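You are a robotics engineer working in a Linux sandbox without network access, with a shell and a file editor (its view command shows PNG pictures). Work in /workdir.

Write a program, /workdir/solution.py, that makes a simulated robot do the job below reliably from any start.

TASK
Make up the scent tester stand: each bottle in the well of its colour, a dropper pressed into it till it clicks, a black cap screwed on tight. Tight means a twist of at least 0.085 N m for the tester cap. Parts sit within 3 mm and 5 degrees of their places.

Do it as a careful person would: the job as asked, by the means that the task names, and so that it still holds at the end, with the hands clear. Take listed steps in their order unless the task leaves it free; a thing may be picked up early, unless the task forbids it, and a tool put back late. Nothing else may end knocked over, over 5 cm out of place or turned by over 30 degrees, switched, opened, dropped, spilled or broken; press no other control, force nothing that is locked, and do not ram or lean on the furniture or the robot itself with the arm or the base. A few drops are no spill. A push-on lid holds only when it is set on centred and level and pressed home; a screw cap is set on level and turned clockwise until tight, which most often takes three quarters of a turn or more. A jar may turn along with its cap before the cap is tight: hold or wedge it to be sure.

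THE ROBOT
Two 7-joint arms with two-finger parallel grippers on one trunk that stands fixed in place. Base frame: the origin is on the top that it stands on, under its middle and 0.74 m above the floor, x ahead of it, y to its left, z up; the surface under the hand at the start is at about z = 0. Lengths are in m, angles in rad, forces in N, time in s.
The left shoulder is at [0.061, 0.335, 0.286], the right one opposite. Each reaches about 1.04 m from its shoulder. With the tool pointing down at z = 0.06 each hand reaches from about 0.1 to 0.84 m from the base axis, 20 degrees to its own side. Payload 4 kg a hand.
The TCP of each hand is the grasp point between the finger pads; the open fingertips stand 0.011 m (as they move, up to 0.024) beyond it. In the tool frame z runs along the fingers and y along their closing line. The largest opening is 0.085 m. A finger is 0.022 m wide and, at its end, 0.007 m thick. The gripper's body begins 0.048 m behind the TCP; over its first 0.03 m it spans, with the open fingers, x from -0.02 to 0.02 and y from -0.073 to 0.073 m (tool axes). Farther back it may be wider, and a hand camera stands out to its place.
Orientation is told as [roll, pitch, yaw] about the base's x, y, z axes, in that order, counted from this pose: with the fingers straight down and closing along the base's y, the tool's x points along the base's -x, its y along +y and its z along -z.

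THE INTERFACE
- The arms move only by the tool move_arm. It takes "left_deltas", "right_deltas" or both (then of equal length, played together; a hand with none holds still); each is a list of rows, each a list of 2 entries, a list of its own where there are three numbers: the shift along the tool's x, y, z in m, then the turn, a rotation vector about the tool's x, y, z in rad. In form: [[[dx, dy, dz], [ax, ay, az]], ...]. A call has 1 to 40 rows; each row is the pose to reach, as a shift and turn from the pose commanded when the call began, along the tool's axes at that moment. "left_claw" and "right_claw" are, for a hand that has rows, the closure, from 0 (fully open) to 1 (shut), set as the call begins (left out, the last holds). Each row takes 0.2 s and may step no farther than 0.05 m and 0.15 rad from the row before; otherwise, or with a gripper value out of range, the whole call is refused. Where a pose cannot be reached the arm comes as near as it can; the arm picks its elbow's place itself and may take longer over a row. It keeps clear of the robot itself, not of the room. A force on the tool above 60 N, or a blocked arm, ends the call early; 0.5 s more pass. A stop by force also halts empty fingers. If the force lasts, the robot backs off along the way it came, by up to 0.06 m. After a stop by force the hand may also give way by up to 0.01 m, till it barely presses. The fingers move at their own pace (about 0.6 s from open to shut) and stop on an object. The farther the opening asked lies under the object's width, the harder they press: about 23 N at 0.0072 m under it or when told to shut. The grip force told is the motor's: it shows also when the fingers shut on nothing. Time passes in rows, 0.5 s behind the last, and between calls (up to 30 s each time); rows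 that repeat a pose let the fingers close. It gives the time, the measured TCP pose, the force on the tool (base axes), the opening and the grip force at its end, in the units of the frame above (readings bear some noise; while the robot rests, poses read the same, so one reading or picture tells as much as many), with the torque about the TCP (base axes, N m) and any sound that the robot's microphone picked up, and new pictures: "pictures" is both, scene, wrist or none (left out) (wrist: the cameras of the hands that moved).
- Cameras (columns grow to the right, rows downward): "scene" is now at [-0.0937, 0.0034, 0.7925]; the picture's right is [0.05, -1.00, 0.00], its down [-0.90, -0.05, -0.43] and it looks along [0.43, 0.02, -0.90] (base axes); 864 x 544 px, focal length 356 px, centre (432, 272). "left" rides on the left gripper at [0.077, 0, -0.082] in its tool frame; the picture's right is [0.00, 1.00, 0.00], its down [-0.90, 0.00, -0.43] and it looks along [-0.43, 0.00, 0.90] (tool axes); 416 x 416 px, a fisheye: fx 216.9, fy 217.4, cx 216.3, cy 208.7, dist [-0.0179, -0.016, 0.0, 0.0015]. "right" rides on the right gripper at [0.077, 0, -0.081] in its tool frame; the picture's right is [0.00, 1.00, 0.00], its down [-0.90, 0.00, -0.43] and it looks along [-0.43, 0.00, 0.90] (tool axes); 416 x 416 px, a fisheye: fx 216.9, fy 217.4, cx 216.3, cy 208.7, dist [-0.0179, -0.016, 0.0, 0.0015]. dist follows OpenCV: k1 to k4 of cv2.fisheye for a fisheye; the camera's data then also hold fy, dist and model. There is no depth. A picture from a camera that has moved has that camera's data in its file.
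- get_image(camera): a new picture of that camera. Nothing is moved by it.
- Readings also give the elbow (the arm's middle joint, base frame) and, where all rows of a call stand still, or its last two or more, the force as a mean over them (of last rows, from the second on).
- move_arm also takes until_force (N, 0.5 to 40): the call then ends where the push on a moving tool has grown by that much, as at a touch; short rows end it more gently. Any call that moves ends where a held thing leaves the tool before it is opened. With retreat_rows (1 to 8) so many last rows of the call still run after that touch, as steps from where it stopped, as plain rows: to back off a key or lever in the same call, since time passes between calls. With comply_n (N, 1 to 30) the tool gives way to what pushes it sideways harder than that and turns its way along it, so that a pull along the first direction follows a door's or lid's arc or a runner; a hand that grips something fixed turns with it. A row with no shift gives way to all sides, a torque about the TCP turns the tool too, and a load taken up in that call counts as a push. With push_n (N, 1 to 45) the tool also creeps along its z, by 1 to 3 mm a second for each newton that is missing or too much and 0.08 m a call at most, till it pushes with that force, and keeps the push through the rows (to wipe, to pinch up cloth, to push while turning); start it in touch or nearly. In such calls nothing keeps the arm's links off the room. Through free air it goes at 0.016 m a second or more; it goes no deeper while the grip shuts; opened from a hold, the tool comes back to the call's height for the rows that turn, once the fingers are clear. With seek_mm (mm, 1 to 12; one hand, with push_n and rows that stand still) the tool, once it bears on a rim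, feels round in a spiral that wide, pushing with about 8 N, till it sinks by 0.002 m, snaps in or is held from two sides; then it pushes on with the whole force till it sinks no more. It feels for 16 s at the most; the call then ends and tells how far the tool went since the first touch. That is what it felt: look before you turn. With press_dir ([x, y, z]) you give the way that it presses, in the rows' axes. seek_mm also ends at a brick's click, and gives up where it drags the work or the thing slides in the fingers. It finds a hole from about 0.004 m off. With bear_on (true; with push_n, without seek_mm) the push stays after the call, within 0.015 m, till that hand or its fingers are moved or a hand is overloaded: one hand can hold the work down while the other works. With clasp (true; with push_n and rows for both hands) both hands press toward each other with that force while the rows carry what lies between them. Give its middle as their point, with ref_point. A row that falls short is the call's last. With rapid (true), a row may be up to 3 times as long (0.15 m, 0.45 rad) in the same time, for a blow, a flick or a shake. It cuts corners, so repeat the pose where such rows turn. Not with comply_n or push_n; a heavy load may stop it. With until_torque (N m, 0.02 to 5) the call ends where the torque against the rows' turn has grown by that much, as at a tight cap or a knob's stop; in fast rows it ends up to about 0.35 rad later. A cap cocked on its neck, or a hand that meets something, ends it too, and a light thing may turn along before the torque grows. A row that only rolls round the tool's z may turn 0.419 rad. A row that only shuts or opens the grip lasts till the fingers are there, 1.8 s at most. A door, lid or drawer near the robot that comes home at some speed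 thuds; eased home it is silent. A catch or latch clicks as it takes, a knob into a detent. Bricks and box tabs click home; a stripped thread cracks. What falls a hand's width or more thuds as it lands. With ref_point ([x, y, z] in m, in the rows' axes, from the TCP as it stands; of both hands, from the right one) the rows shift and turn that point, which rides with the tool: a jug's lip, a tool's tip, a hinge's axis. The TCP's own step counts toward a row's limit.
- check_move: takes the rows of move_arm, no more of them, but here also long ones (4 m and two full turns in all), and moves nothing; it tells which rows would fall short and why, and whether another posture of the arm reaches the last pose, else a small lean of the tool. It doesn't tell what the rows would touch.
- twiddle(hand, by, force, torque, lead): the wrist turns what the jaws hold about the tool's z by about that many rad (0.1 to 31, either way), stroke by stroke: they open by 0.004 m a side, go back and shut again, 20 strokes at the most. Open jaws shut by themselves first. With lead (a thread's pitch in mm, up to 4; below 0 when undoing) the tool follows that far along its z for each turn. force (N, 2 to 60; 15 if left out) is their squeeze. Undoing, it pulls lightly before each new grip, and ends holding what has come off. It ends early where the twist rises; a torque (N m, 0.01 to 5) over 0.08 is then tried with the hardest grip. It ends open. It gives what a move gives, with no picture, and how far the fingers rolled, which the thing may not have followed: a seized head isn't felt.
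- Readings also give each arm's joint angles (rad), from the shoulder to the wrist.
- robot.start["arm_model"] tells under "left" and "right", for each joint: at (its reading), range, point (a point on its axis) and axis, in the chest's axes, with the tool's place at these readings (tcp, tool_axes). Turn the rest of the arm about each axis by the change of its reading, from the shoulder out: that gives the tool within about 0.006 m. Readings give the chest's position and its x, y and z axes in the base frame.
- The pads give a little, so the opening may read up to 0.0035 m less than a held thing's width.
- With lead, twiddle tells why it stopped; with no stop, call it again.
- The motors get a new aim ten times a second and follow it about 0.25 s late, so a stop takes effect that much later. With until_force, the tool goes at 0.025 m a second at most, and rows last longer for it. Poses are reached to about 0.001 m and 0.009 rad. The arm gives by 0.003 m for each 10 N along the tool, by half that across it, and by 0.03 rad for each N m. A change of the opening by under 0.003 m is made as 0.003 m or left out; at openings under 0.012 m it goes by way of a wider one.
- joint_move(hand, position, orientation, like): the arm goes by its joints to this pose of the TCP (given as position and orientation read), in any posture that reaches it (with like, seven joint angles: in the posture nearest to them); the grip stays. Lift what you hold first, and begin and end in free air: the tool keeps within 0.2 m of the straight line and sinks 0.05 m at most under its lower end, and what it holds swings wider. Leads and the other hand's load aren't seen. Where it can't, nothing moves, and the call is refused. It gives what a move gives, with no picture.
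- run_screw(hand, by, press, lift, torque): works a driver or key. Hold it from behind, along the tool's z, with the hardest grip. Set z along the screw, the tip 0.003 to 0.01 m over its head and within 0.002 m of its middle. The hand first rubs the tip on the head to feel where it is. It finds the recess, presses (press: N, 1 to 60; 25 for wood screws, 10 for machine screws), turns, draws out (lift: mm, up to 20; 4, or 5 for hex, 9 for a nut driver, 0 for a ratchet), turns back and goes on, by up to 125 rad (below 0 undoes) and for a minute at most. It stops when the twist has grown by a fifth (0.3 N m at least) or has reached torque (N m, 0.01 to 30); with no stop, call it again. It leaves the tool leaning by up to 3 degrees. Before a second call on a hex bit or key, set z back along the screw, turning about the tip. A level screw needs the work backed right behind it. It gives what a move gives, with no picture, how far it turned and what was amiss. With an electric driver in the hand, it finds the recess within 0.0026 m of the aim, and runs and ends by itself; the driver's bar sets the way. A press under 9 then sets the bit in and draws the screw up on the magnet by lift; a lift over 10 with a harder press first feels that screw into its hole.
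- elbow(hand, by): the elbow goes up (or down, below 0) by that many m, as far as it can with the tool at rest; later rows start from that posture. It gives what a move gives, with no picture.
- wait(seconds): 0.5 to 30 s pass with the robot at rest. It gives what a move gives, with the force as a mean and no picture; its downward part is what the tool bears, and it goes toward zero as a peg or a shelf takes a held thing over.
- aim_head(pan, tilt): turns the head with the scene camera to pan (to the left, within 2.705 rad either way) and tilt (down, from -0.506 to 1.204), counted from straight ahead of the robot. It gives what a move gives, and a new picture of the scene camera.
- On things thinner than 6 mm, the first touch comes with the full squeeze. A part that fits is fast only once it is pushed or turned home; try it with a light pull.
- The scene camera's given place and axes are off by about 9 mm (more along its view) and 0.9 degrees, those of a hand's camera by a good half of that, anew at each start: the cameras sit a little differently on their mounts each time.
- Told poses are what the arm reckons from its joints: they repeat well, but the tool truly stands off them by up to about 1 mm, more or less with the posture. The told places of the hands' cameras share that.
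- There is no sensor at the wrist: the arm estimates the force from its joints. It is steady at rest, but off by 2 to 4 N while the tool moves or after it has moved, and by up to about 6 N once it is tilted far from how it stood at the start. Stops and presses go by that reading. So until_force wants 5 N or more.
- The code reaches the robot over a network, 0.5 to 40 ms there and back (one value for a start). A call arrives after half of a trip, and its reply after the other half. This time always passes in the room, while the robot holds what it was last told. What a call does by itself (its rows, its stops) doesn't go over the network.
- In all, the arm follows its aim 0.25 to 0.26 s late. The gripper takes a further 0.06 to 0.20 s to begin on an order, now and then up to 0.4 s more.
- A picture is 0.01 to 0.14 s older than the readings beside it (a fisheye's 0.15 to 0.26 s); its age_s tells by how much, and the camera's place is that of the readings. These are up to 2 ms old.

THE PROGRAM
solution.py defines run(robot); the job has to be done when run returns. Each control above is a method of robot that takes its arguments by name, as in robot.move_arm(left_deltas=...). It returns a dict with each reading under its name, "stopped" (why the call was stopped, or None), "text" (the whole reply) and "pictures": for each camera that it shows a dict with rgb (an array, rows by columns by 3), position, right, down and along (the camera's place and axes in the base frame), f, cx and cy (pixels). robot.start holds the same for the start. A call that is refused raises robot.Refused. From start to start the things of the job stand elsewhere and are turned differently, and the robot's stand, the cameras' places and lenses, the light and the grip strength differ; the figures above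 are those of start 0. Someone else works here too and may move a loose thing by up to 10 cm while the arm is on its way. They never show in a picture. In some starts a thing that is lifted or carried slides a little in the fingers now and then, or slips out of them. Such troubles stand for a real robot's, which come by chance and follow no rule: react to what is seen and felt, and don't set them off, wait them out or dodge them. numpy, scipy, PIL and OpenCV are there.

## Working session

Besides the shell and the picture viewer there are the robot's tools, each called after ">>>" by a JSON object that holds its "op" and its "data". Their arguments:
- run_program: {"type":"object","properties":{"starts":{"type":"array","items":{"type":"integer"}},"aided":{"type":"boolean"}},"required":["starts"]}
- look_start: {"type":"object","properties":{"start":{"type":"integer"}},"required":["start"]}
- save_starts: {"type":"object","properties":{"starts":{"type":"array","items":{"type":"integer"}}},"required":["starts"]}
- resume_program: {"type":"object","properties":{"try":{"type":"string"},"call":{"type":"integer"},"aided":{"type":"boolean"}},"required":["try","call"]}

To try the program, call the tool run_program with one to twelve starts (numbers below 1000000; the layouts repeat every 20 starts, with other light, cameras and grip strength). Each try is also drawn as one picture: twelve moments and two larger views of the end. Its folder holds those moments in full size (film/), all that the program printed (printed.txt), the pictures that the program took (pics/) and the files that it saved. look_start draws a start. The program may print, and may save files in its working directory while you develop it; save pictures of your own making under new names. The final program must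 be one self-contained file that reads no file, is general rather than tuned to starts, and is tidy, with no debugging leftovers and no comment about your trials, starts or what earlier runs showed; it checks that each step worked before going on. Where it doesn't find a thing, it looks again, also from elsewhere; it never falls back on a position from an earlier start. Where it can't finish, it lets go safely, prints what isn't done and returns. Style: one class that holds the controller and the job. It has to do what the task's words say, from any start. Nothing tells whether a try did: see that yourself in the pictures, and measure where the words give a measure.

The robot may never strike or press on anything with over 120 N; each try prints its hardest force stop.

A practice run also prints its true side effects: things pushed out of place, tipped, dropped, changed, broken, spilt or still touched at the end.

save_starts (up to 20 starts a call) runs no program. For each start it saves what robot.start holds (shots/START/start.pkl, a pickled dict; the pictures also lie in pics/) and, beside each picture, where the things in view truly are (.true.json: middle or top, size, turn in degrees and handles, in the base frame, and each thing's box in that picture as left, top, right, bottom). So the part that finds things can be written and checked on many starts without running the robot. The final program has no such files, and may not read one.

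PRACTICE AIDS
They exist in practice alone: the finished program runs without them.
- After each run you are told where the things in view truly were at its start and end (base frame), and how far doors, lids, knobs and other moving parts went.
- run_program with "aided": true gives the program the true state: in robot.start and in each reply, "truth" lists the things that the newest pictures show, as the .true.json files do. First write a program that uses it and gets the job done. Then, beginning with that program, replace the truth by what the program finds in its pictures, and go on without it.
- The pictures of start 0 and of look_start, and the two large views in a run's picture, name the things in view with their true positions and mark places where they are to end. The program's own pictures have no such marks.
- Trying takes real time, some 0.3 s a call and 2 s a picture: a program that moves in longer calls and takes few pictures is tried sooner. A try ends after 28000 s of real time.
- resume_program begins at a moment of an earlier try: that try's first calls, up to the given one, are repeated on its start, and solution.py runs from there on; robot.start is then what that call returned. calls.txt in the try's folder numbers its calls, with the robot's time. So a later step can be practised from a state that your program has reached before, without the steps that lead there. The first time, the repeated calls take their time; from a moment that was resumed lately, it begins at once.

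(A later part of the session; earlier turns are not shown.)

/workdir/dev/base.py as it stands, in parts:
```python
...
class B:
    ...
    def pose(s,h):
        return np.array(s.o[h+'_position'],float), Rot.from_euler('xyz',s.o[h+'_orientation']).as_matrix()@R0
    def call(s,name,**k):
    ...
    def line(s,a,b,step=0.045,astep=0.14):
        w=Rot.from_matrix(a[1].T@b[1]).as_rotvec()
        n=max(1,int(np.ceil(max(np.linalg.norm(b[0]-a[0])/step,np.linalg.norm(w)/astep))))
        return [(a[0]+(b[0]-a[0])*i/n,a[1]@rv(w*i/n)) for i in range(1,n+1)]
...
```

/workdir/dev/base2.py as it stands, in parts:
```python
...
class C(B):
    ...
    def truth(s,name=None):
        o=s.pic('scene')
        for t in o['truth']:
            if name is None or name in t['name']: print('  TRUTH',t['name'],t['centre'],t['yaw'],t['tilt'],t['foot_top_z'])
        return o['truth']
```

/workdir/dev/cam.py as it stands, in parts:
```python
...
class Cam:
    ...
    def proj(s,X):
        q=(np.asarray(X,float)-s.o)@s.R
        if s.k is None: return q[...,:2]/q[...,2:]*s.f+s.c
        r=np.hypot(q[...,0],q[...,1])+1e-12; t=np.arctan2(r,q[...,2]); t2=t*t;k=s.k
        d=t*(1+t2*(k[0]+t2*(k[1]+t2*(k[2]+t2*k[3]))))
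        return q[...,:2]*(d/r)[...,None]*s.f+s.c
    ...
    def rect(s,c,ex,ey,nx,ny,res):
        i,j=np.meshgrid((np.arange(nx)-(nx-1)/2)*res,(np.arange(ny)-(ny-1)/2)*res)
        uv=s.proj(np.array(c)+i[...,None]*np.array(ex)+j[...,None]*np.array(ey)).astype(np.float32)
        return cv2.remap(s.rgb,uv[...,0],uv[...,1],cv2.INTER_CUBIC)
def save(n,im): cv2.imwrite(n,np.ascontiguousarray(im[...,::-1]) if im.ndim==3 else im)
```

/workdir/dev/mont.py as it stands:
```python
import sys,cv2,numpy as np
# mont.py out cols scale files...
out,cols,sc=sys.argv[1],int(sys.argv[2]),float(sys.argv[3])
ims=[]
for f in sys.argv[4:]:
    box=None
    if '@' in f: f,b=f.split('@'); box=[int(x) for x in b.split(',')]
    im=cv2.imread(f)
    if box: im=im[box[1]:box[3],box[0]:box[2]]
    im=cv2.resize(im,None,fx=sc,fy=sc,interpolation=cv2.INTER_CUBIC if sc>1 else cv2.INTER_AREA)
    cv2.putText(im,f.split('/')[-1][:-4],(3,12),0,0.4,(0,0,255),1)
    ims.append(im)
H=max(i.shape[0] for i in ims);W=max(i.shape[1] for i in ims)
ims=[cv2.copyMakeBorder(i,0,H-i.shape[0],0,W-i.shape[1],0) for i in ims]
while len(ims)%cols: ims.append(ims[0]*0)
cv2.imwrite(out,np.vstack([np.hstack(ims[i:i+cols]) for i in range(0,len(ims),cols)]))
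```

>>> {"op": "run_program", "data": {"starts": [0,8,17], "aided": true}}

```text
start 0: the program ran to its end; ended at 73 s after 60 calls; force stops 0; side effects: none; picture: runs/005_start0/film.png
truly, at the start (base frame, m): tester stand middle [0.199, 0.154, 0.015], turned 72.0 degrees; jasmine tester middle [0.344, 0.215, 0.037], turned 87.0 degrees; orange tester middle [0.385, 0.534, 0.037], turned -83.0 degrees; apple tester middle [0.351, 0.302, 0.037], turned 179.0 degrees; peony tester middle [0.231, 0.422, 0.037], turned 94.0 degrees; sandalwood tester middle [0.363, 0.152, 0.037], turned 107.0 degrees; dropper insert middle [0.197, -0.182, 0.007], turned -173.0 degrees; tester cap middle [0.369, -0.206, 0.013], turned 95.0 degrees; dropper insert middle [0.449, 0.041, 0.008], turned 9.0 degrees; tester cap middle [0.222, -0.044, 0.013], turned 119.0 degrees; dropper insert middle [0.415, -0.206, 0.008], turned -78.0 degrees; tester cap middle [0.434, 0.182, 0.013], turned 57.0 degrees; dropper insert middle [0.507, -0.242, 0.007], turned -85.0 degrees; tester cap middle [0.288, -0.346, 0.013], turned -150.0 degrees; dropper insert middle [0.271, -0.197, 0.008], turned 128.0 degrees; tester cap middle [0.565, -0.131, 0.013], turned 80.0 degrees
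truly, at the end (base frame, m): tester stand middle [0.199, 0.154, 0.015], turned 72.0 degrees; jasmine tester middle [0.344, 0.215, 0.037], turned 87.0 degrees; orange tester middle [0.385, 0.534, 0.037], turned -83.0 degrees; apple tester middle [0.351, 0.302, 0.037], turned 179.0 degrees; peony tester middle [0.231, 0.422, 0.037], turned 94.0 degrees; sandalwood tester middle [0.363, 0.152, 0.037], turned 107.0 degrees; dropper insert middle [0.197, -0.182, 0.007], turned -173.0 degrees; tester cap middle [0.369, -0.206, 0.013], turned 95.0 degrees; dropper insert middle [0.449, 0.041, 0.008], turned 9.0 degrees; tester cap middle [0.222, -0.044, 0.013], turned 119.0 degrees; dropper insert middle [0.415, -0.206, 0.008], turned -78.0 degrees; tester cap middle [0.434, 0.182, 0.013], turned 57.0 degrees; dropper insert middle [0.507, -0.242, 0.007], turned -85.0 degrees; tester cap middle [0.288, -0.346, 0.013], turned -150.0 degrees; dropper insert middle [0.271, -0.197, 0.008], turned 128.0 degrees; tester cap middle [0.565, -0.131, 0.013], turned 80.0 degrees
 0.035], 'yaw': 80.0, 'tilt': 90, 'foot_top_z': [0.0, 0.026]}], 'pictures': {}}
{'stopped': None, 'text': 'every row is in reach', 'every row is in reach': '', 'truth': [{'name': 'tester stand', 'centre': [0.199, 0.154, 0.015], 'size': [0.296, 0.08, 0.03], 'yaw': 72.0, 'tilt': 0, 'foot_top_z': [0.0, 0.03]}, {'name': 'jasmine tester', 'centre': [0.344, 0.215, 0.037], 'size': [0.03, 0.03, 0.074], 'yaw': 87.0, 'tilt': 0, 'foot_top_z': [0.0, 0.074]}, {'name': 'orange tester', 'centre': [0.385, 0.534, 0.037], 'size': [0.03, 0.03, 0.074], 'yaw': -83.0, 'tilt': 0, 'foot_top_z': [0.0, 0.074]}, {'name': 'apple tester', 'centre': [0.351, 0.302, 0.037], 'size': [0.03, 0.03, 0.074], 'yaw': 179.0, 'tilt': 0, 'foot_top_z':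 [0.0, 0.074]}, {'name': 'peony tester', 'centre': [0.231, 0.422, 0.037], 'size': [0.03, 0.03, 0.074], 'yaw': 94.0, 'tilt': 0, 'foot_top_z': [0.0, 0.074]}, {'name': 'sandalwood tester', 'centre': [0.363, 0.152, 0.037], 'size': [0.03, 0.03, 0.074], 'yaw': 107.0, 'tilt': 0, 'foot_top_z': [0.0, 0.074]}, {'name': 'dropper insert', 'centre': [0.197, -0.182, 0.007], 'size': [0.017, 0.017, 0.024], 'yaw': -173.0, 'tilt': 102, 'foot_top_z': [-0.005, 0.02]}, {'name': 'tester cap', 'centre': [0.369, -0.206, 0.013], 'size': [0.026, 0.026, 0.035], 'yaw': 95.0, 'tilt': 90, 'foot_top_z': [0.0, 0.026]}, {'name': 'dropper insert', 'centre': [0.449, 0.041, 0.008], 'size': [0.017, 0.017, 0.024], 'yaw': 9.0, 'tilt': 103, 'foot_top_z': [-0.003, 0.019]}, {'name': 'tester cap', 'centre': [0.222, -0.044, 0.013], 'size': [0.026, 0.026, 0.035], 'yaw': 119.0, 'tilt': 90, 'foot_top_z': [0.0, 0.026]}, {'name': 'dropper insert', 'centre': [0.415, -0.206, 0.008], 'size': [0.017, 0.017, 0.024], 'yaw': -78.0, 'tilt': 103, 'foot_top_z': [-0.003, 0.019]}, {'name': 'tester cap', 'centre': [0.434, 0.182, 0.013], 'size': [0.026, 0.026, 0.035], 'yaw': 57.0, 'tilt': 90, 'foot_top_z': [0.0, 0.026]}, {'name': 'dropper insert', 'centre': [0.507, -0.242, 0.007], 'size': [0.017, 0.017, 0.024], 'yaw': -85.0, 'tilt': 102, 'foot_top_z': [-0.005, 0.02]}, {'name': 'tester cap', 'centre': [0.288, -0.346, 0.013], 'size': [0.026, 0.026, 0.035], 'yaw': -150.0, 'tilt': 90, 'foot_top_z': [0.0, 0.026]}, {'name': 'dropper insert', 'centre': [0.271, -0.197, 0.008], 'size': [0.017, 0.017, 0.024], 'yaw': 128.0, 'tilt': 103, 'foot_top_z': [-0.003, 0.019]}, {'name': 'tester cap', 'centre': [0.565, -0.131, 0.013], 'size': [0.026, 0.026, 0.035], 'yaw': 80.0, 'tilt': 90, 'foot_top_z': [0.0, 0.026]}], 'pictures': {}}

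start 8: the program ran to its end; ended at 68 s after 60 calls; force stops 0; side effects: none; picture: runs/005_start8/film.png
truly, at the start (base frame, m): tester stand middle [0.298, 0.003, 0.015], turned 179.0 degrees; jasmine tester middle [0.191, 0.461, 0.037], turned -33.0 degrees; orange tester middle [0.223, 0.287, 0.037], turned -115.0 degrees; apple tester middle [0.357, 0.37, 0.037], turned 103.0 degrees; peony tester middle [0.398, 0.239, 0.037], turned 8.0 degrees; sandalwood tester middle [0.476, 0.301, 0.037], turned -25.0 degrees; dropper insert middle [0.071, -0.163, 0.008], turned -139.0 degrees; tester cap middle [0.362, -0.181, 0.013], turned -71.0 degrees; dropper insert middle [0.5, -0.255, 0.007], turned -156.0 degrees; tester cap middle [0.427, -0.224, 0.013], turned 16.0 degrees; dropper insert middle [0.274, 0.108, 0.007], turned 2.0 degrees; tester cap middle [0.446, 0.103, 0.013], turned 87.0 degrees; dropper insert middle [0.196, -0.173, 0.007], turned -110.0 degrees; tester cap middle [0.183, -0.122, 0.013], turned -170.0 degrees; dropper insert middle [0.271, -0.301, 0.007], turned -140.0 degrees; tester cap middle [0.261, -0.386, 0.013], turned 163.0 degrees
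truly, at the end (base frame, m): tester stand middle [0.298, 0.003, 0.015], turned 179.0 degrees; jasmine tester middle [0.191, 0.461, 0.037], turned -33.0 degrees; orange tester middle [0.223, 0.287, 0.037], turned -115.0 degrees; apple tester middle [0.357, 0.37, 0.037], turned 103.0 degrees; peony tester middle [0.398, 0.239, 0.037], turned 8.0 degrees; sandalwood tester middle [0.476, 0.301, 0.037], turned -25.0 degrees; dropper insert middle [0.071, -0.163, 0.008], turned -139.0 degrees; tester cap middle [0.362, -0.181, 0.013], turned -71.0 degrees; dropper insert middle [0.5, -0.255, 0.007], turned -156.0 degrees; tester cap middle [0.427, -0.224, 0.013], turned 16.0 degrees; dropper insert middle [0.274, 0.108, 0.007], turned 2.0 degrees; tester cap middle [0.446, 0.103, 0.013], turned 87.0 degrees; dropper insert middle [0.196, -0.173, 0.007], turned -110.0 degrees; tester cap middle [0.183, -0.122, 0.013], turned -170.0 degrees; dropper insert middle [0.271, -0.301, 0.007], turned -140.0 degrees; tester cap middle [0.261, -0.386, 0.013], turned 163.0 degrees
.035], 'yaw': 163.0, 'tilt': 90, 'foot_top_z': [0.0, 0.026]}], 'pictures': {}}
{'stopped': None, 'text': 'every row is in reach', 'every row is in reach': '', 'truth': [{'name': 'tester stand', 'centre': [0.298, 0.003, 0.015], 'size': [0.296, 0.08, 0.03], 'yaw': 179.0, 'tilt': 0, 'foot_top_z': [0.0, 0.03]}, {'name': 'jasmine tester', 'centre': [0.191, 0.461, 0.037], 'size': [0.03, 0.03, 0.074], 'yaw': -33.0, 'tilt': 0, 'foot_top_z': [0.0, 0.074]}, {'name': 'orange tester', 'centre': [0.223, 0.287, 0.037], 'size': [0.03, 0.03, 0.074], 'yaw': -115.0, 'tilt': 0, 'foot_top_z': [0.0, 0.074]}, {'name': 'apple tester', 'centre': [0.357, 0.37, 0.037], 'size': [0.03, 0.03, 0.074], 'yaw': 103.0, 'tilt': 0, 'foot_top_z':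 [0.0, 0.074]}, {'name': 'peony tester', 'centre': [0.398, 0.239, 0.037], 'size': [0.03, 0.03, 0.074], 'yaw': 8.0, 'tilt': 0, 'foot_top_z': [0.0, 0.074]}, {'name': 'sandalwood tester', 'centre': [0.476, 0.301, 0.037], 'size': [0.03, 0.03, 0.074], 'yaw': -25.0, 'tilt': 0, 'foot_top_z': [0.0, 0.074]}, {'name': 'dropper insert', 'centre': [0.071, -0.163, 0.008], 'size': [0.017, 0.017, 0.024], 'yaw': -139.0, 'tilt': 103, 'foot_top_z': [-0.003, 0.019]}, {'name': 'tester cap', 'centre': [0.362, -0.181, 0.013], 'size': [0.026, 0.026, 0.035], 'yaw': -71.0, 'tilt': 90, 'foot_top_z': [0.0, 0.026]}, {'name': 'dropper insert', 'centre': [0.5, -0.255, 0.007], 'size': [0.017, 0.017, 0.024], 'yaw': -156.0, 'tilt': 102, 'foot_top_z': [-0.005, 0.02]}, {'name': 'tester cap', 'centre': [0.427, -0.224, 0.013], 'size': [0.026, 0.026, 0.035], 'yaw': 16.0, 'tilt': 90, 'foot_top_z': [0.0, 0.026]}, {'name': 'dropper insert', 'centre': [0.274, 0.108, 0.007], 'size': [0.017, 0.017, 0.024], 'yaw': 2.0, 'tilt': 102, 'foot_top_z': [-0.005, 0.02]}, {'name': 'tester cap', 'centre': [0.446, 0.103, 0.013], 'size': [0.026, 0.026, 0.035], 'yaw': 87.0, 'tilt': 90, 'foot_top_z': [0.0, 0.026]}, {'name': 'dropper insert', 'centre': [0.196, -0.173, 0.007], 'size': [0.017, 0.017, 0.024], 'yaw': -110.0, 'tilt': 102, 'foot_top_z': [-0.005, 0.02]}, {'name': 'tester cap', 'centre': [0.183, -0.122, 0.013], 'size': [0.026, 0.026, 0.035], 'yaw': -170.0, 'tilt': 90, 'foot_top_z': [0.0, 0.026]}, {'name': 'dropper insert', 'centre': [0.271, -0.301, 0.007], 'size': [0.017, 0.017, 0.024], 'yaw': -140.0, 'tilt': 102, 'foot_top_z': [-0.005, 0.02]}, {'name': 'tester cap', 'centre': [0.261, -0.386, 0.013], 'size': [0.026, 0.026, 0.035], 'yaw': 163.0, 'tilt': 90, 'foot_top_z': [0.0, 0.026]}], 'pictures': {}}

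start 17: the program ran to its end; ended at 72 s after 60 calls; force stops 0; side effects: none; picture: runs/005_start17/film.png
truly, at the start (base frame, m): tester stand middle [0.334, 0.055, 0.015], turned -90.0 degrees; jasmine tester middle [0.403, 0.396, 0.037], turned -32.0 degrees; orange tester middle [0.196, 0.068, 0.037], turned 70.0 degrees; apple tester middle [0.409, 0.256, 0.037], turned -138.0 degrees; peony tester middle [0.314, 0.339, 0.037], turned 151.0 degrees; sandalwood tester middle [0.19, 0.127, 0.037], turned -111.0 degrees; dropper insert middle [0.194, 0.012, 0.007], turned 159.0 degrees; tester cap middle [0.163, -0.319, 0.013], turned -86.0 degrees; dropper insert middle [0.417, 0.195, 0.007], turned -100.0 degrees; tester cap middle [0.419, -0.265, 0.013], turned 25.0 degrees; dropper insert middle [0.192, -0.095, 0.007], turned -80.0 degrees; tester cap middle [0.436, -0.097, 0.013], turned -113.0 degrees; dropper insert middle [0.482, 0.049, 0.007], turned 148.0 degrees; tester cap middle [0.471, -0.408, 0.013], turned 158.0 degrees; dropper insert middle [0.425, 0.109, 0.007], turned 87.0 degrees; tester cap middle [0.519, -0.113, 0.013], turned 133.0 degrees
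truly, at the end (base frame, m): tester stand middle [0.334, 0.055, 0.015], turned -90.0 degrees; jasmine tester middle [0.403, 0.396, 0.037], turned -32.0 degrees; orange tester middle [0.196, 0.068, 0.037], turned 70.0 degrees; apple tester middle [0.409, 0.256, 0.037], turned -138.0 degrees; peony tester middle [0.314, 0.339, 0.037], turned 151.0 degrees; sandalwood tester middle [0.19, 0.127, 0.037], turned -111.0 degrees; dropper insert middle [0.194, 0.012, 0.007], turned 159.0 degrees; tester cap middle [0.163, -0.319, 0.013], turned -86.0 degrees; dropper insert middle [0.417, 0.195, 0.007], turned -100.0 degrees; tester cap middle [0.419, -0.265, 0.013], turned 25.0 degrees; dropper insert middle [0.192, -0.095, 0.007], turned -80.0 degrees; tester cap middle [0.436, -0.097, 0.013], turned -113.0 degrees; dropper insert middle [0.482, 0.049, 0.007], turned 148.0 degrees; tester cap middle [0.471, -0.408, 0.013], turned 158.0 degrees; dropper insert middle [0.425, 0.109, 0.007], turned 87.0 degrees; tester cap middle [0.519, -0.113, 0.013], turned 133.0 degrees
.035], 'yaw': 133.0, 'tilt': 90, 'foot_top_z': [0.0, 0.026]}], 'pictures': {}}
{'stopped': None, 'text': 'every row is in reach', 'every row is in reach': '', 'truth': [{'name': 'tester stand', 'centre': [0.334, 0.055, 0.015], 'size': [0.296, 0.08, 0.03], 'yaw': -90.0, 'tilt': 0, 'foot_top_z': [0.0, 0.03]}, {'name': 'jasmine tester', 'centre': [0.403, 0.396, 0.037], 'size': [0.03, 0.03, 0.074], 'yaw': -32.0, 'tilt': 0, 'foot_top_z': [0.0, 0.074]}, {'name': 'orange tester', 'centre': [0.196, 0.068, 0.037], 'size': [0.03, 0.03, 0.074], 'yaw': 70.0, 'tilt': 0, 'foot_top_z': [0.0, 0.074]}, {'name': 'apple tester', 'centre': [0.409, 0.256, 0.037], 'size': [0.03, 0.03, 0.074], 'yaw': -138.0, 'tilt': 0, 'foot_top_z':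 [0.0, 0.074]}, {'name': 'peony tester', 'centre': [0.314, 0.339, 0.037], 'size': [0.03, 0.03, 0.074], 'yaw': 151.0, 'tilt': 0, 'foot_top_z': [0.0, 0.074]}, {'name': 'sandalwood tester', 'centre': [0.19, 0.127, 0.037], 'size': [0.03, 0.03, 0.074], 'yaw': -111.0, 'tilt': 0, 'foot_top_z': [0.0, 0.074]}, {'name': 'dropper insert', 'centre': [0.194, 0.012, 0.007], 'size': [0.017, 0.017, 0.024], 'yaw': 159.0, 'tilt': 102, 'foot_top_z': [-0.005, 0.02]}, {'name': 'tester cap', 'centre': [0.163, -0.319, 0.013], 'size': [0.026, 0.026, 0.035], 'yaw': -86.0, 'tilt': 90, 'foot_top_z': [0.0, 0.026]}, {'name': 'dropper insert', 'centre': [0.417, 0.195, 0.007], 'size': [0.017, 0.017, 0.024], 'yaw': -100.0, 'tilt': 102, 'foot_top_z': [-0.005, 0.02]}, {'name': 'tester cap', 'centre': [0.419, -0.265, 0.013], 'size': [0.026, 0.026, 0.035], 'yaw': 25.0, 'tilt': 90, 'foot_top_z': [0.0, 0.026]}, {'name': 'dropper insert', 'centre': [0.192, -0.095, 0.007], 'size': [0.017, 0.017, 0.024], 'yaw': -80.0, 'tilt': 102, 'foot_top_z': [-0.005, 0.02]}, {'name': 'tester cap', 'centre': [0.436, -0.097, 0.013], 'size': [0.026, 0.026, 0.035], 'yaw': -113.0, 'tilt': 90, 'foot_top_z': [0.0, 0.026]}, {'name': 'dropper insert', 'centre': [0.482, 0.049, 0.007], 'size': [0.017, 0.017, 0.024], 'yaw': 148.0, 'tilt': 102, 'foot_top_z': [-0.005, 0.02]}, {'name': 'tester cap', 'centre': [0.471, -0.408, 0.013], 'size': [0.026, 0.026, 0.035], 'yaw': 158.0, 'tilt': 90, 'foot_top_z': [0.0, 0.026]}, {'name': 'dropper insert', 'centre': [0.425, 0.109, 0.007], 'size': [0.017, 0.017, 0.024], 'yaw': 87.0, 'tilt': 102, 'foot_top_z': [-0.005, 0.02]}, {'name': 'tester cap', 'centre': [0.519, -0.113, 0.013], 'size': [0.026, 0.026, 0.035], 'yaw': 133.0, 'tilt': 90, 'foot_top_z': [0.0, 0.026]}], 'pictures': {}}
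```

```bash
cd /workdir; ls runs; for d in runs/00[567]*; do grep -v "err mm" $d/printed.txt | cut -c1-700; done
```

```text
002_start1
003_start0
004_start0
005_start0
005_start17
005_start8
real 24.059956312179565 16.2
(np.float64(0.1562081944073359), np.float64(0.48000000000000015), np.float64(0.4099999999999999))
grip left 0 t 20.1 w 0.0851 f 0.1 F [-0.9, -0.6, -0.6] [0.05, -0.28, -0.21] None
grip left 0.3 t 21.3 w 0.0592 f 0.0 F [-0.9, -0.6, -0.5] [0.06, -0.29, -0.22] None
grip left 0.6 t 22.7 w 0.0344 f 0.0 F [-1.0, -0.5, -0.5] [0.05, -0.3, -0.22] None
grip left 0.85 t 24.0 w 0.0125 f 0.1 F [-0.9, -0.5, -0.4] [0.05, -0.29, -0.22] None
STOP stopped in row 11 (left hand): the force on the tool changed by as much as was asked; the commanded pose now lies on the row's line, as far along as the tool got
[0.4802, 0.4102, 0.0245] [-1.1, -1.0, -1.1]
real 45.02922201156616 31.4
real 73.08697867393494 51.5
(np.float64(0.24000000000000007), np.float64(0.48000000000000015), np.float64(-0.4899999999999999))
grip right 0 t 56.3 w 0.0851 f 0.0 F [-1.0, 0.3, -0.3] [-0.13, -0.12, -0.04] None
grip right 0.3 t 57.6 w 0.06 f 0.1 F [-1.0, 0.3, -0.3] [-0.13, -0.12, -0.05] None
grip right 0.6 t 59.2 w 0.0339 f 0.1 F [-1.0, 0.3, -0.3] [-0.11, -0.11, -0.05] None
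grip right 0.85 t 60.4 w 0.0131 f 0.0 F [-1.0, 0.3, -0.3] [-0.12, -0.1, -0.05] None
[0.4787, -0.4902, 0.005] [-1.9, -0.6, -0.1]
real 96.27335286140442 69.3
roll 2.0 [-0.991, 0.579, -1.019, 1.548, 0.51, 1.293, 1.744]
roll 2.0 [0.002, 0.407, 0.536, 1.585, -0.223, 1.208, 0.412]
{'stopped': None, 'text': 'right hand would fall short: row 2, 3 (row 2: joint 4 at its end (1 is at the shoulder); short by 0.231 m and 0.0 rad; another posture of the arm reaches the last pose)', 'right hand would fall short': 'row 2, 3 (row 2: joint 4 at its end (1 is at the shoulder); short by 0.231 m and 0.0 rad; another posture of the arm reaches the last pose)', 'truth': [{'name': 'tester stand', 'centre': [0.199, 0.154, 0.015], 'size': [0.296, 0.08, 0.03], 'yaw': 72.0, 'tilt': 0, 'foot_top_z': [0.0, 0.03]}, {'name': 'jasmine tester', 'centre': [0.344, 0.215, 0.037], 'size': [0.03, 0.03, 0.074], 'yaw': 87.0, 'tilt': 0, 'foot_top_z': [0.0, 0.074]}, {'name': 'orange tester', 'centre': [
{'stopped': None, 'text': 'every row is in reach', 'every row is in reach': '', 'truth': [{'name': 'tester stand', 'centre': [0.199, 0.154, 0.015], 'size': [0.296, 0.08, 0.03], 'yaw': 72.0, 'tilt': 0, 'foot_top_z': [0.0, 0.03]}, {'name': 'jasmine tester', 'centre': [0.344, 0.215, 0.037], 'size': [0.03, 0.03, 0.074], 'yaw': 87.0, 'tilt': 0, 'foot_top_z': [0.0, 0.074]}, {'name': 'orange tester', 'centre': [0.385, 0.534, 0.037], 'size': [0.03, 0.03, 0.074], 'yaw': -83.0, 'tilt': 0, 'foot_top_z': [0.0, 0.074]}, {'name': 'apple tester', 'centre': [0.351, 0.302, 0.037], 'size': [0.03, 0.03, 0.074], 'yaw': 179.0, 'tilt': 0, 'foot_top_z': [0.0, 0.074]}, {'name': 'peony tester', 'centre': [0.231, 0.4
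real 24.12203359603882 16.6
(np.float64(0.1394453297891327), np.float64(0.3), np.float64(0.4899999999999999))
grip left 0 t 20.5 w 0.0851 f 0.0 F [-1.1, 0.4, -1.0] [-0.16, -0.15, -0.02] None
grip left 0.3 t 21.8 w 0.0593 f 0.1 F [-1.1, 0.5, -0.9] [-0.16, -0.18, -0.02] None
grip left 0.6 t 23.1 w 0.0344 f 0.1 F [-1.0, 0.4, -0.9] [-0.16, -0.18, -0.02] None
grip left 0.85 t 24.2 w 0.0123 f 0.1 F [-1.0, 0.5, -1.0] [-0.14, -0.17, -0.03] None
STOP stopped in row 11 (left hand): the force on the tool changed by as much as was asked; the commanded pose now lies on the row's line, as far along as the tool got
[0.3002, 0.4909, 0.0242] [-1.0, 0.2, 0.8]
real 45.384230852127075 31.3
real 73.51925873756409 50.9
(np.float64(0.18964440408301), np.float64(0.3), np.float64(-0.4899999999999999))
grip right 0 t 55.5 w 0.0851 f 0.1 F [-1.2, -0.9, 0.7] [0.09, 0.06, 0.03] None
grip right 0.3 t 56.9 w 0.06 f 0.1 F [-1.2, -0.9, 0.6] [0.08, 0.06, 0.03] None
grip right 0.6 t 58.1 w 0.034 f 0.1 F [-1.2, -0.9, 0.6] [0.09, 0.06, 0.03] None
grip right 0.85 t 59.5 w 0.0131 f 0.1 F [-1.2, -0.8, 0.5] [0.08, 0.06, 0.03] None
STOP stopped in row 11 (right hand): the force on the tool changed by as much as was asked; the commanded pose now lies on the row's line, as far along as the tool got
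[0.301, -0.4901, 0.0241] [-1.2, -0.6, 0.4]
real 95.66705417633057 66.6
roll 2.700000000000003 [0.117, 0.002, 0.723, 2.056, -0.002, 1.08, 2.103]
roll 2.5 [0.086, 0.005, 0.695, 2.054, -0.007, 1.082, 0.105]
{'stopped': None, 'text': 'right hand would fall short: row 2, 3 (row 2: joint 4 at its end (1 is at the shoulder); short by 0.071 m and 0.0 rad; another posture of the arm reaches the last pose)', 'right hand would fall short': 'row 2, 3 (row 2: joint 4 at its end (1 is at the shoulder); short by 0.071 m and 0.0 rad; another posture of the arm reaches the last pose)', 'truth': [{'name': 'tester stand', 'centre': [0.334, 0.055, 0.015], 'size': [0.296, 0.08, 0.03], 'yaw': -90.0, 'tilt': 0, 'foot_top_z': [0.0, 0.03]}, {'name': 'jasmine tester', 'centre': [0.403, 0.396, 0.037], 'size': [0.03, 0.03, 0.074], 'yaw': -32.0, 'tilt': 0, 'foot_top_z': [0.0, 0.074]}, {'name': 'orange tester', 'centre':
{'stopped': None, 'text': 'every row is in reach', 'every row is in reach': '', 'truth': [{'name': 'tester stand', 'centre': [0.334, 0.055, 0.015], 'size': [0.296, 0.08, 0.03], 'yaw': -90.0, 'tilt': 0, 'foot_top_z': [0.0, 0.03]}, {'name': 'jasmine tester', 'centre': [0.403, 0.396, 0.037], 'size': [0.03, 0.03, 0.074], 'yaw': -32.0, 'tilt': 0, 'foot_top_z': [0.0, 0.074]}, {'name': 'orange tester', 'centre': [0.196, 0.068, 0.037], 'size': [0.03, 0.03, 0.074], 'yaw': 70.0, 'tilt': 0, 'foot_top_z': [0.0, 0.074]}, {'name': 'apple tester', 'centre': [0.409, 0.256, 0.037], 'size': [0.03, 0.03, 0.074], 'yaw': -138.0, 'tilt': 0, 'foot_top_z': [0.0, 0.074]}, {'name': 'peony tester', 'centre': [0.314, 0
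real 23.69665813446045 15.6
(np.float64(0.17184004189943627), np.float64(0.48000000000000015), np.float64(0.4899999999999999))
grip left 0 t 19.6 w 0.0853 f 0.0 F [-1.5, -1.0, 1.0] [0.25, 0.0, 0.31] None
grip left 0.3 t 20.9 w 0.0592 f 0.0 F [-1.7, -1.3, 1.0] [0.3, -0.02, 0.32] None
grip left 0.6 t 22.2 w 0.0345 f 0.2 F [-1.6, -1.0, 1.0] [0.25, -0.01, 0.32] None
grip left 0.85 t 23.5 w 0.0125 f 0.2 F [-1.6, -1.0, 1.1] [0.25, 0.0, 0.33] None
STOP stopped in row 11 (left hand): the force on the tool changed by as much as was asked; the commanded pose now lies on the row's line, as far along as the tool got
[0.4793, 0.4904, 0.0242] [-1.1, -0.9, 0.0]
real 43.47994422912598 30.6
real 71.28143262863159 49.8
(np.float64(0.23584952830141495), np.float64(0.48000000000000015), np.float64(-0.4899999999999999))
grip right 0 t 53.6 w 0.0853 f 0.1 F [-2.8, 1.4, -0.9] [-0.44, -0.27, 0.07] None
grip right 0.3 t 54.7 w 0.06 f 0.0 F [-2.7, 1.4, -0.8] [-0.44, -0.25, 0.09] None
grip right 0.6 t 55.8 w 0.0339 f 0.1 F [-2.7, 1.4, -0.9] [-0.44, -0.24, 0.09] None
grip right 0.85 t 56.9 w 0.0133 f 0.1 F [-2.8, 1.4, -0.9] [-0.44, -0.26, 0.09] None
STOP stopped in row 12 (right hand): the force on the tool changed by as much as was asked; the commanded pose now lies on the row's line, as far along as the tool got
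[0.4806, -0.489, 0.0243] [-2.2, 0.5, 0.4]
real 91.96607208251953 64.2
roll 1.8999999999999915 [-1.082, 0.733, -1.309, 1.539, 0.716, 1.419, 1.22]
roll 1.9000000000000057 [-0.204, 0.387, 0.23, 1.569, -0.089, 1.197, -0.063]
{'stopped': None, 'text': 'right hand would fall short: row 2, 3 (row 2: joint 4 at its end (1 is at the shoulder); short by 0.232 m and 0.0 rad; another posture of the arm reaches the last pose)', 'right hand would fall short': 'row 2, 3 (row 2: joint 4 at its end (1 is at the shoulder); short by 0.232 m and 0.0 rad; another posture of the arm reaches the last pose)', 'truth': [{'name': 'tester stand', 'centre': [0.298, 0.003, 0.015], 'size': [0.296, 0.08, 0.03], 'yaw': 179.0, 'tilt': 0, 'foot_top_z': [0.0, 0.03]}, {'name': 'jasmine tester', 'centre': [0.191, 0.461, 0.037], 'size': [0.03, 0.03, 0.074], 'yaw': -33.0, 'tilt': 0, 'foot_top_z': [0.0, 0.074]}, {'name': 'orange tester', 'centre':
{'stopped': None, 'text': 'every row is in reach', 'every row is in reach': '', 'truth': [{'name': 'tester stand', 'centre': [0.298, 0.003, 0.015], 'size': [0.296, 0.08, 0.03], 'yaw': 179.0, 'tilt': 0, 'foot_top_z': [0.0, 0.03]}, {'name': 'jasmine tester', 'centre': [0.191, 0.461, 0.037], 'size': [0.03, 0.03, 0.074], 'yaw': -33.0, 'tilt': 0, 'foot_top_z': [0.0, 0.074]}, {'name': 'orange tester', 'centre': [0.223, 0.287, 0.037], 'size': [0.03, 0.03, 0.074], 'yaw': -115.0, 'tilt': 0, 'foot_top_z': [0.0, 0.074]}, {'name': 'apple tester', 'centre': [0.357, 0.37, 0.037], 'size': [0.03, 0.03, 0.074], 'yaw': 103.0, 'tilt': 0, 'foot_top_z': [0.0, 0.074]}, {'name': 'peony tester', 'centre': [0.398, 0
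```

```bash
cd /workdir
cat > dev/cal.py <<'EOF'
import sys; sys.path.insert(0,'/workdir/dev')
from cam import *
from scipy.optimize import least_squares
R0=np.diag([-1.,1,-1])
def tool(l):
    h=l['cam'];o=l['o']; return np.array(o[h+'_position']),Rot.from_euler('xyz',o[h+'_orientation']).as_matrix()@R0
def seg(a,b,n,trim=0.1):
    t=np.linspace(trim,1-trim,n)[:,None]; a=np.array(a,float);b=np.array(b,float)
    return a+(b-a)*t, np.tile((b-a)/np.linalg.norm(b-a),(n,1))
def edges(img,uv,n,rng):
    s=np.arange(-rng-1,rng+1.01,0.25); t=np.c_[-n[:,1],n[:,0]]
    pr=0
    for k in(-1,0,1):
        g=(uv+k*t)[:,None]+s[None,:,None]*n[:,None]
        pr=pr+cv2.remap(img,g[...,0].astype('f'),g[...,1].astype('f'),cv2.INTER_CUBIC)/3
    d=np.linalg.norm(pr[:,6:]-pr[:,:-6],axis=-1); s=s[3:-3]
    i=np.clip(d.argmax(1),1,len(s)-2); r=np.arange(len(i))
    a,b,c=d[r,i-1],d[r,i],d[r,i+1]
    return s[i]+0.25*np.clip(0.5*(a-c)/np.minimum(a-2*b+c,-1e-6),-1,1),b
def stand_model(g):
    pitch,lw,lh,ly,L,W,z=g
    S=[]
    for k in range(5):
        x=(k-2)*pitch; c=[[x-lw/2,ly-lh/2,z],[x+lw/2,ly-lh/2,z],[x+lw/2,ly+lh/2,z],[x-lw/2,ly+lh/2,z]]
        for i in range(4): S.append(seg(c[i],c[(i+1)%4],8 if i%2==0 else 4,0.12))
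    c=[[-L/2,-W/2,0.03],[L/2,-W/2,0.03],[L/2,W/2,0.03],[-L/2,W/2,0.03]]
    for i in range(4): S.append(seg(c[i],c[(i+1)%4],30 if i%2==0 else 10,0.05))
    return np.vstack([s[0] for s in S]),np.vstack([s[1] for s in S])
def Rz(a): return Rot.from_rotvec([0,0,a]).as_matrix()
def calib(L,st,freeg=False,intr=False,verbose=True):
    g0=np.array([.056,.048,.020,-.026,.296,.08,.03]); x=np.zeros(3+12+7+6)
    x[:3]=[st['centre'][0],st['centre'][1],np.radians(st['yaw'])]; x[15:22]=g0
    def cam(l,x):
        h=l['cam']=='right'; c=Cam(l['pic'],x[3+6*h:9+6*h]); c.f=c.f*(1+x[22+3*h]); c.c=c.c+100*x[23+3*h:25+3*h]; return c
    def world(x):
        P,T=stand_model(x[15:22]); R=Rz(x[2]); return P@R.T+[x[0],x[1],0],T@R.T
    for rng in (12,8,5,3,2,1.5):
        P,T=world(x); M=[]
        for l in L:
            c=cam(l,x); uv=c.proj(P); t=c.proj(P+T*1e-3)-uv; t/=np.linalg.norm(t,axis=1)[:,None]; n=np.c_[t[:,1],-t[:,0]]
            ok=(np.linalg.norm(uv-c.c,axis=1)<195)&(uv[:,1]<255)
            outer=np.arange(len(P))>=120; out=np.cross(T,[0,0,1.]); sil=((c.o-P)*out).sum(1)<0
            ok&=~outer|sil
            if rng>4: ok&=outer|(np.arange(len(P))%24>=8)
            off,stg=edges(l['pic']['rgb'].astype('f'),uv,n,rng); ok&=stg>15
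            M.append((ok,(uv+off[:,None]*n)[ok],n[ok]))
        def res(x,pr=True):
            P,T=world(x); r=[((cam(l,x).proj(P[ok])-m)*n).sum(1) for l,(ok,m,n) in zip(L,M)]
            if not pr: return r
            sg=np.array([1e-5,1,1,1,1,1,1e-5])*(1e-2 if freeg and rng<4 else 1e-5); sg[[0,6]]=1e-6
            return np.concatenate(r+[x[3:15]/np.tile([.01]*3+[.02]*3,2)*0.2,(x[15:22]-g0)/sg*.2,x[22:]/(0.02 if intr and rng<4 else 1e-6)*.2])
        x=least_squares(res,x,loss='soft_l1',f_scale=0.4,x_scale=1e-3,max_nfev=15).x
    if verbose:
        np.set_printoptions(precision=2,suppress=True,linewidth=150)
        print('stand',x[:2]*1e3,np.degrees(x[2]),st['centre'],st['yaw']); print('L',x[3:9]*1e3,'R',x[9:15]*1e3); print('g',x[15:22]*1e3,'intr',x[22:]*100)
        print([(len(r),round(float(np.median(np.abs(r))),2)) for r in res(x,False) if len(r)])
    return x
if __name__=='__main__':
    out={}
    for s in (0,8,17):
        L=pickle.load(open(f'/workdir/runs/005_start{s}/log.pkl','rb'))
        st=[t for t in pickle.load(open(f'/workdir/runs/005_start{s}/log.pkl','rb'))[2]['truth'] if 'stand' in t['name']][0]
        V=L[0:6]+L[11:17]
        out[s]=calib(V,st,True); calib(V,st,True,True)
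    pickle.dump(out,open('/workdir/dev/cal.pkl','wb'))
EOF
time python3 dev/cal.py
```

```text
stand [197.55 153.99] 71.58353260544679 [0.199, 0.154, 0.015] 72.0
L [ 3.93 -0.54 -3.84 -0.69 -4.54  1.  ] R [ 3.48 -6.17 -0.34  6.36 -3.22 16.15]
g [ 56.    48.27  20.22 -27.7  295.06  75.64  30.  ] intr [-0.  0.  0. -0. -0. -0.]
[(170, 0.16), (164, 0.14), (200, 0.18), (195, 0.18), (198, 0.11), (169, 0.13), (199, 0.14), (193, 0.18), (200, 0.16), (147, 0.14), (177, 0.09), (170, 0.2)]
stand [197.55 154.  ] 71.57777144975321 [0.199, 0.154, 0.015] 72.0
L [ 3.97 -0.52 -3.75 -1.11 -1.74  1.45] R [ 3.46 -6.52  0.64 10.87 -5.74 15.79]
g [ 56.    48.26  20.21 -27.69 295.1   75.61  30.  ] intr [-0.03  0.64  0.1  -0.35 -0.55 -1.19]
[(170, 0.16), (164, 0.14), (200, 0.18), (195, 0.17), (198, 0.11), (169, 0.14), (199, 0.12), (193, 0.16), (200, 0.15), (148, 0.13), (178, 0.1), (170, 0.17)]
stand [301.19   0.81] 178.94809821326277 [0.298, 0.003, 0.015] 179.0
L [ 2.12  3.49  7.45 -4.01 -8.32  2.49] R [2.96 2.64 0.63 0.19 7.37 0.8 ]
g [ 56.    56.06  20.93 -27.56 285.85  76.32  30.  ] intr [ 0. -0. -0.  0. -0. -0.]
[(168, 0.24), (155, 0.3), (163, 0.27), (191, 0.21), (165, 0.18), (186, 0.21), (144, 0.55), (139, 0.55), (188, 0.32), (132, 0.56), (152, 0.78), (138, 0.54)]
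stand [301.09   0.79] 178.90373999859517 [0.298, 0.003, 0.015] 179.0
L [ 2.51  4.12  5.32 -0.35 -8.66  2.94] R [ 1.15  3.58 -1.42 -9.97 -1.28  1.88]
g [ 56.    56.03  21.01 -27.64 287.    76.42  30.  ] intr [ 0.84  0.3  -0.19  0.8  -3.12  2.81]
[(166, 0.24), (152, 0.3), (161, 0.31), (186, 0.2), (166, 0.23), (189, 0.23), (144, 0.53), (138, 0.47), (197, 0.38), (138, 0.8), (154, 0.66), (137, 0.64)]
stand [334.1   58.93] -89.75403916437645 [0.334, 0.055, 0.015] -90.0
L [ -3.81   1.5  -12.37   0.24   2.73   7.52] R [ 1.91  5.65 -5.34  5.28  4.75  1.72]
g [ 56.    56.02  23.34 -27.7  302.17  79.17  30.  ] intr [ 0. -0.  0. -0.  0.  0.]
[(160, 0.23), (181, 0.14), (190, 0.17), (176, 0.13), (185, 0.35), (160, 0.11), (158, 0.21), (153, 0.14), (178, 0.19), (143, 0.16), (188, 0.36), (161, 0.12)]
stand [334.06  58.94] -89.70446133732516 [0.334, 0.055, 0.015] -90.0
L [ -3.81   1.71 -13.43  -5.22  -0.1    6.24] R [ 2.04  4.63 -2.57  4.11  9.11  1.63]
g [ 56.    56.01  23.47 -27.77 301.94  79.18  30.  ] intr [ 0.42 -0.67  1.29 -1.19  1.01 -0.69]
[(158, 0.28), (181, 0.13), (190, 0.14), (176, 0.12), (185, 0.34), (159, 0.11), (161, 0.21), (157, 0.15), (180, 0.15), (145, 0.12), (192, 0.34), (169, 0.16)]
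real	0m12.346s
user	0m23.331s
sys	0m0.236s
```

```bash
cd /workdir; cat > /tmp/t.py <<'EOF'
from sys import path; path.insert(0,'/workdir/dev')
from cal import *
x=pickle.load(open('dev/cal.pkl','rb'))[0]
L=pickle.load(open('runs/005_start0/log.pkl','rb'))
ex=Rz(x[2])[:,0];ey=-Rz(x[2])[:,1]; ims=[]
for i in (1,3,4,15):
    l=L[i];h=l['cam']=='right'
    im=Cam(l['pic'],x[3+6*h:9+6*h]).rect([x[0],x[1],0.03],ex,ey,1321,441,0.00025)[:,:760].copy()
    for k in range(-16,17): cv2.line(im,(660+k*40,0),(660+k*40,8),(255,0,0),1)
    for k in range(-5,6): cv2.line(im,(0,220+k*40),(8,220+k*40),(255,0,0),1)
    for a in(-1,1):
        for b in (-1,1): cv2.circle(im,(660+a*592,220+b*160),2,(255,0,0),-1)
    ims.append(im)
save('/tmp/a.png',np.vstack([np.hstack(ims[:2]),np.hstack(ims[2:])]))
EOF
python3 /tmp/t.py
```

```text
(no output)
```

View /tmp/a.png

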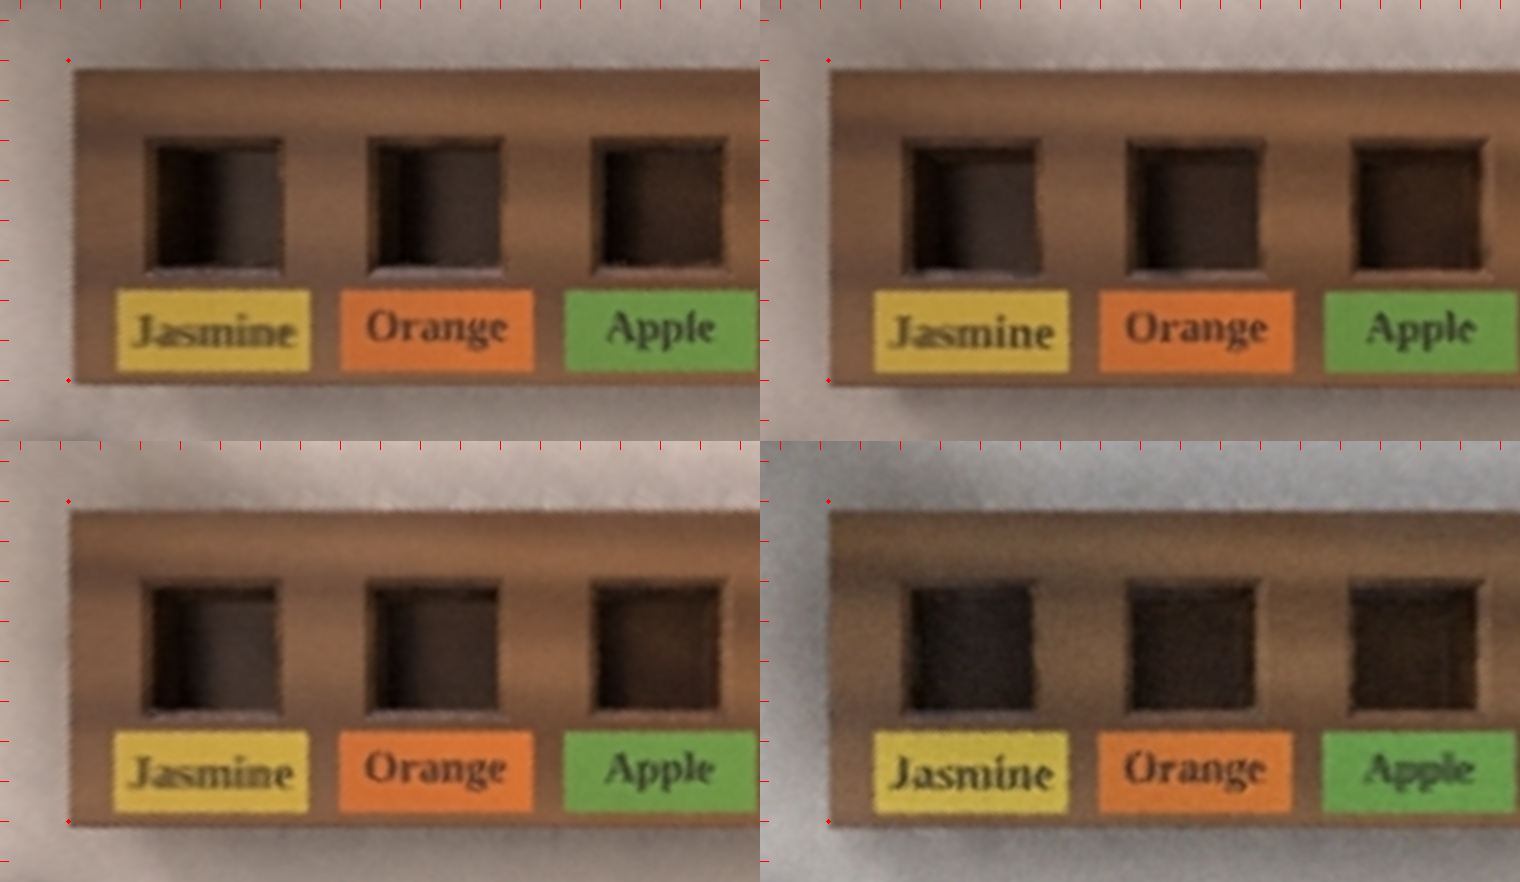

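```bash
cd /workdir; cat > /tmp/t.py <<'EOF'
from sys import path; path.insert(0,'/workdir/dev')
from cal import *
x=pickle.load(open('dev/cal.pkl','rb'))[0]
L3=pickle.load(open('runs/003_start0/log.pkl','rb'));L4=pickle.load(open('runs/004_start0/log.pkl','rb'));L5=pickle.load(open('runs/005_start0/log.pkl','rb'))
def cam(l): h=l['cam']=='right'; return Cam(l['pic'],x[3+6*h:9+6*h])
def show(l,c,ex,ey,res=1e-4,gam=1):
    im=cam(l).rect(c,ex,ey,381,381,res)
    im=cv2.normalize((im/255.)**gam,None,0,255,cv2.NORM_MINMAX).astype(np.uint8)
    st=int(round(0.005/res))
    for i in range(-9,10):
        for j in range(-9,10): cv2.circle(im,(190+i*st,190+j*st),2 if i==j==0 else 1,(255,0,0),-1)
    return im
def ax(y,t): y=np.radians(y);t=np.radians(t); return np.array([np.cos(y)*np.sin(t),np.sin(y)*np.sin(t),np.cos(t)])
def side(l,c,u,res=1e-4,gam=1):
    v=np.array(c)-cam(l).o; w=np.cross(v,u); w/=np.linalg.norm(w); print('view angle',np.degrees(np.arccos(v@u/np.linalg.norm(v))).round(),np.linalg.norm(v).round(3)); return show(l,c,u,w,res,gam)
ims=[side(L3[10],[0.415,-0.206,0.0075],ax(-78,102.5)),side(L3[12],[0.449,0.041,0.0075],ax(9,102.5)),side(L4[6],[0.449,0.041,0.0075],ax(9,102.5)),side(L3[10],[0.369,-0.206,0.013],ax(95,90),1.25e-4,.5)]
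l=L4[0]; ims+=[show(l,[0.363,0.152,0.074],[1,0,0],[0,-1,0],1.25e-4,.5),show(L3[2],[0.344,0.215,0.074],[1,0,0],[0,-1,0],1.25e-4,.5)]
ims+=[show(L3[15],[0.369-0.0175*.087,-0.206+.0175,0.013],[1,0.087,0],[0,0,-1],1.25e-4,.5), show(L3[4],[0.351-0.015,0.302,0.04],[0,1,0],[0,0,-1],2.5e-4,.7)]
for l in (L5[6],L5[8],L5[17],L5[19]):
    p,R=tool(l); w=l['o'][l['cam']+'_grip_width']; print(w)
    ims.append(show(l,p+R@[0.011,w/2,0.0],R[:,1],-R[:,2],1.667e-4,.6))
save('/tmp/a.png',np.vstack([np.hstack(ims[i:i+4]) for i in (0,4,8)]))
EOF
python3 /tmp/t.py
```

```text
view angle 72.0 0.13
view angle 73.0 0.131
view angle 99.0 0.184
view angle 92.0 0.112
0.0851
0.0344
0.0851
0.0339
```

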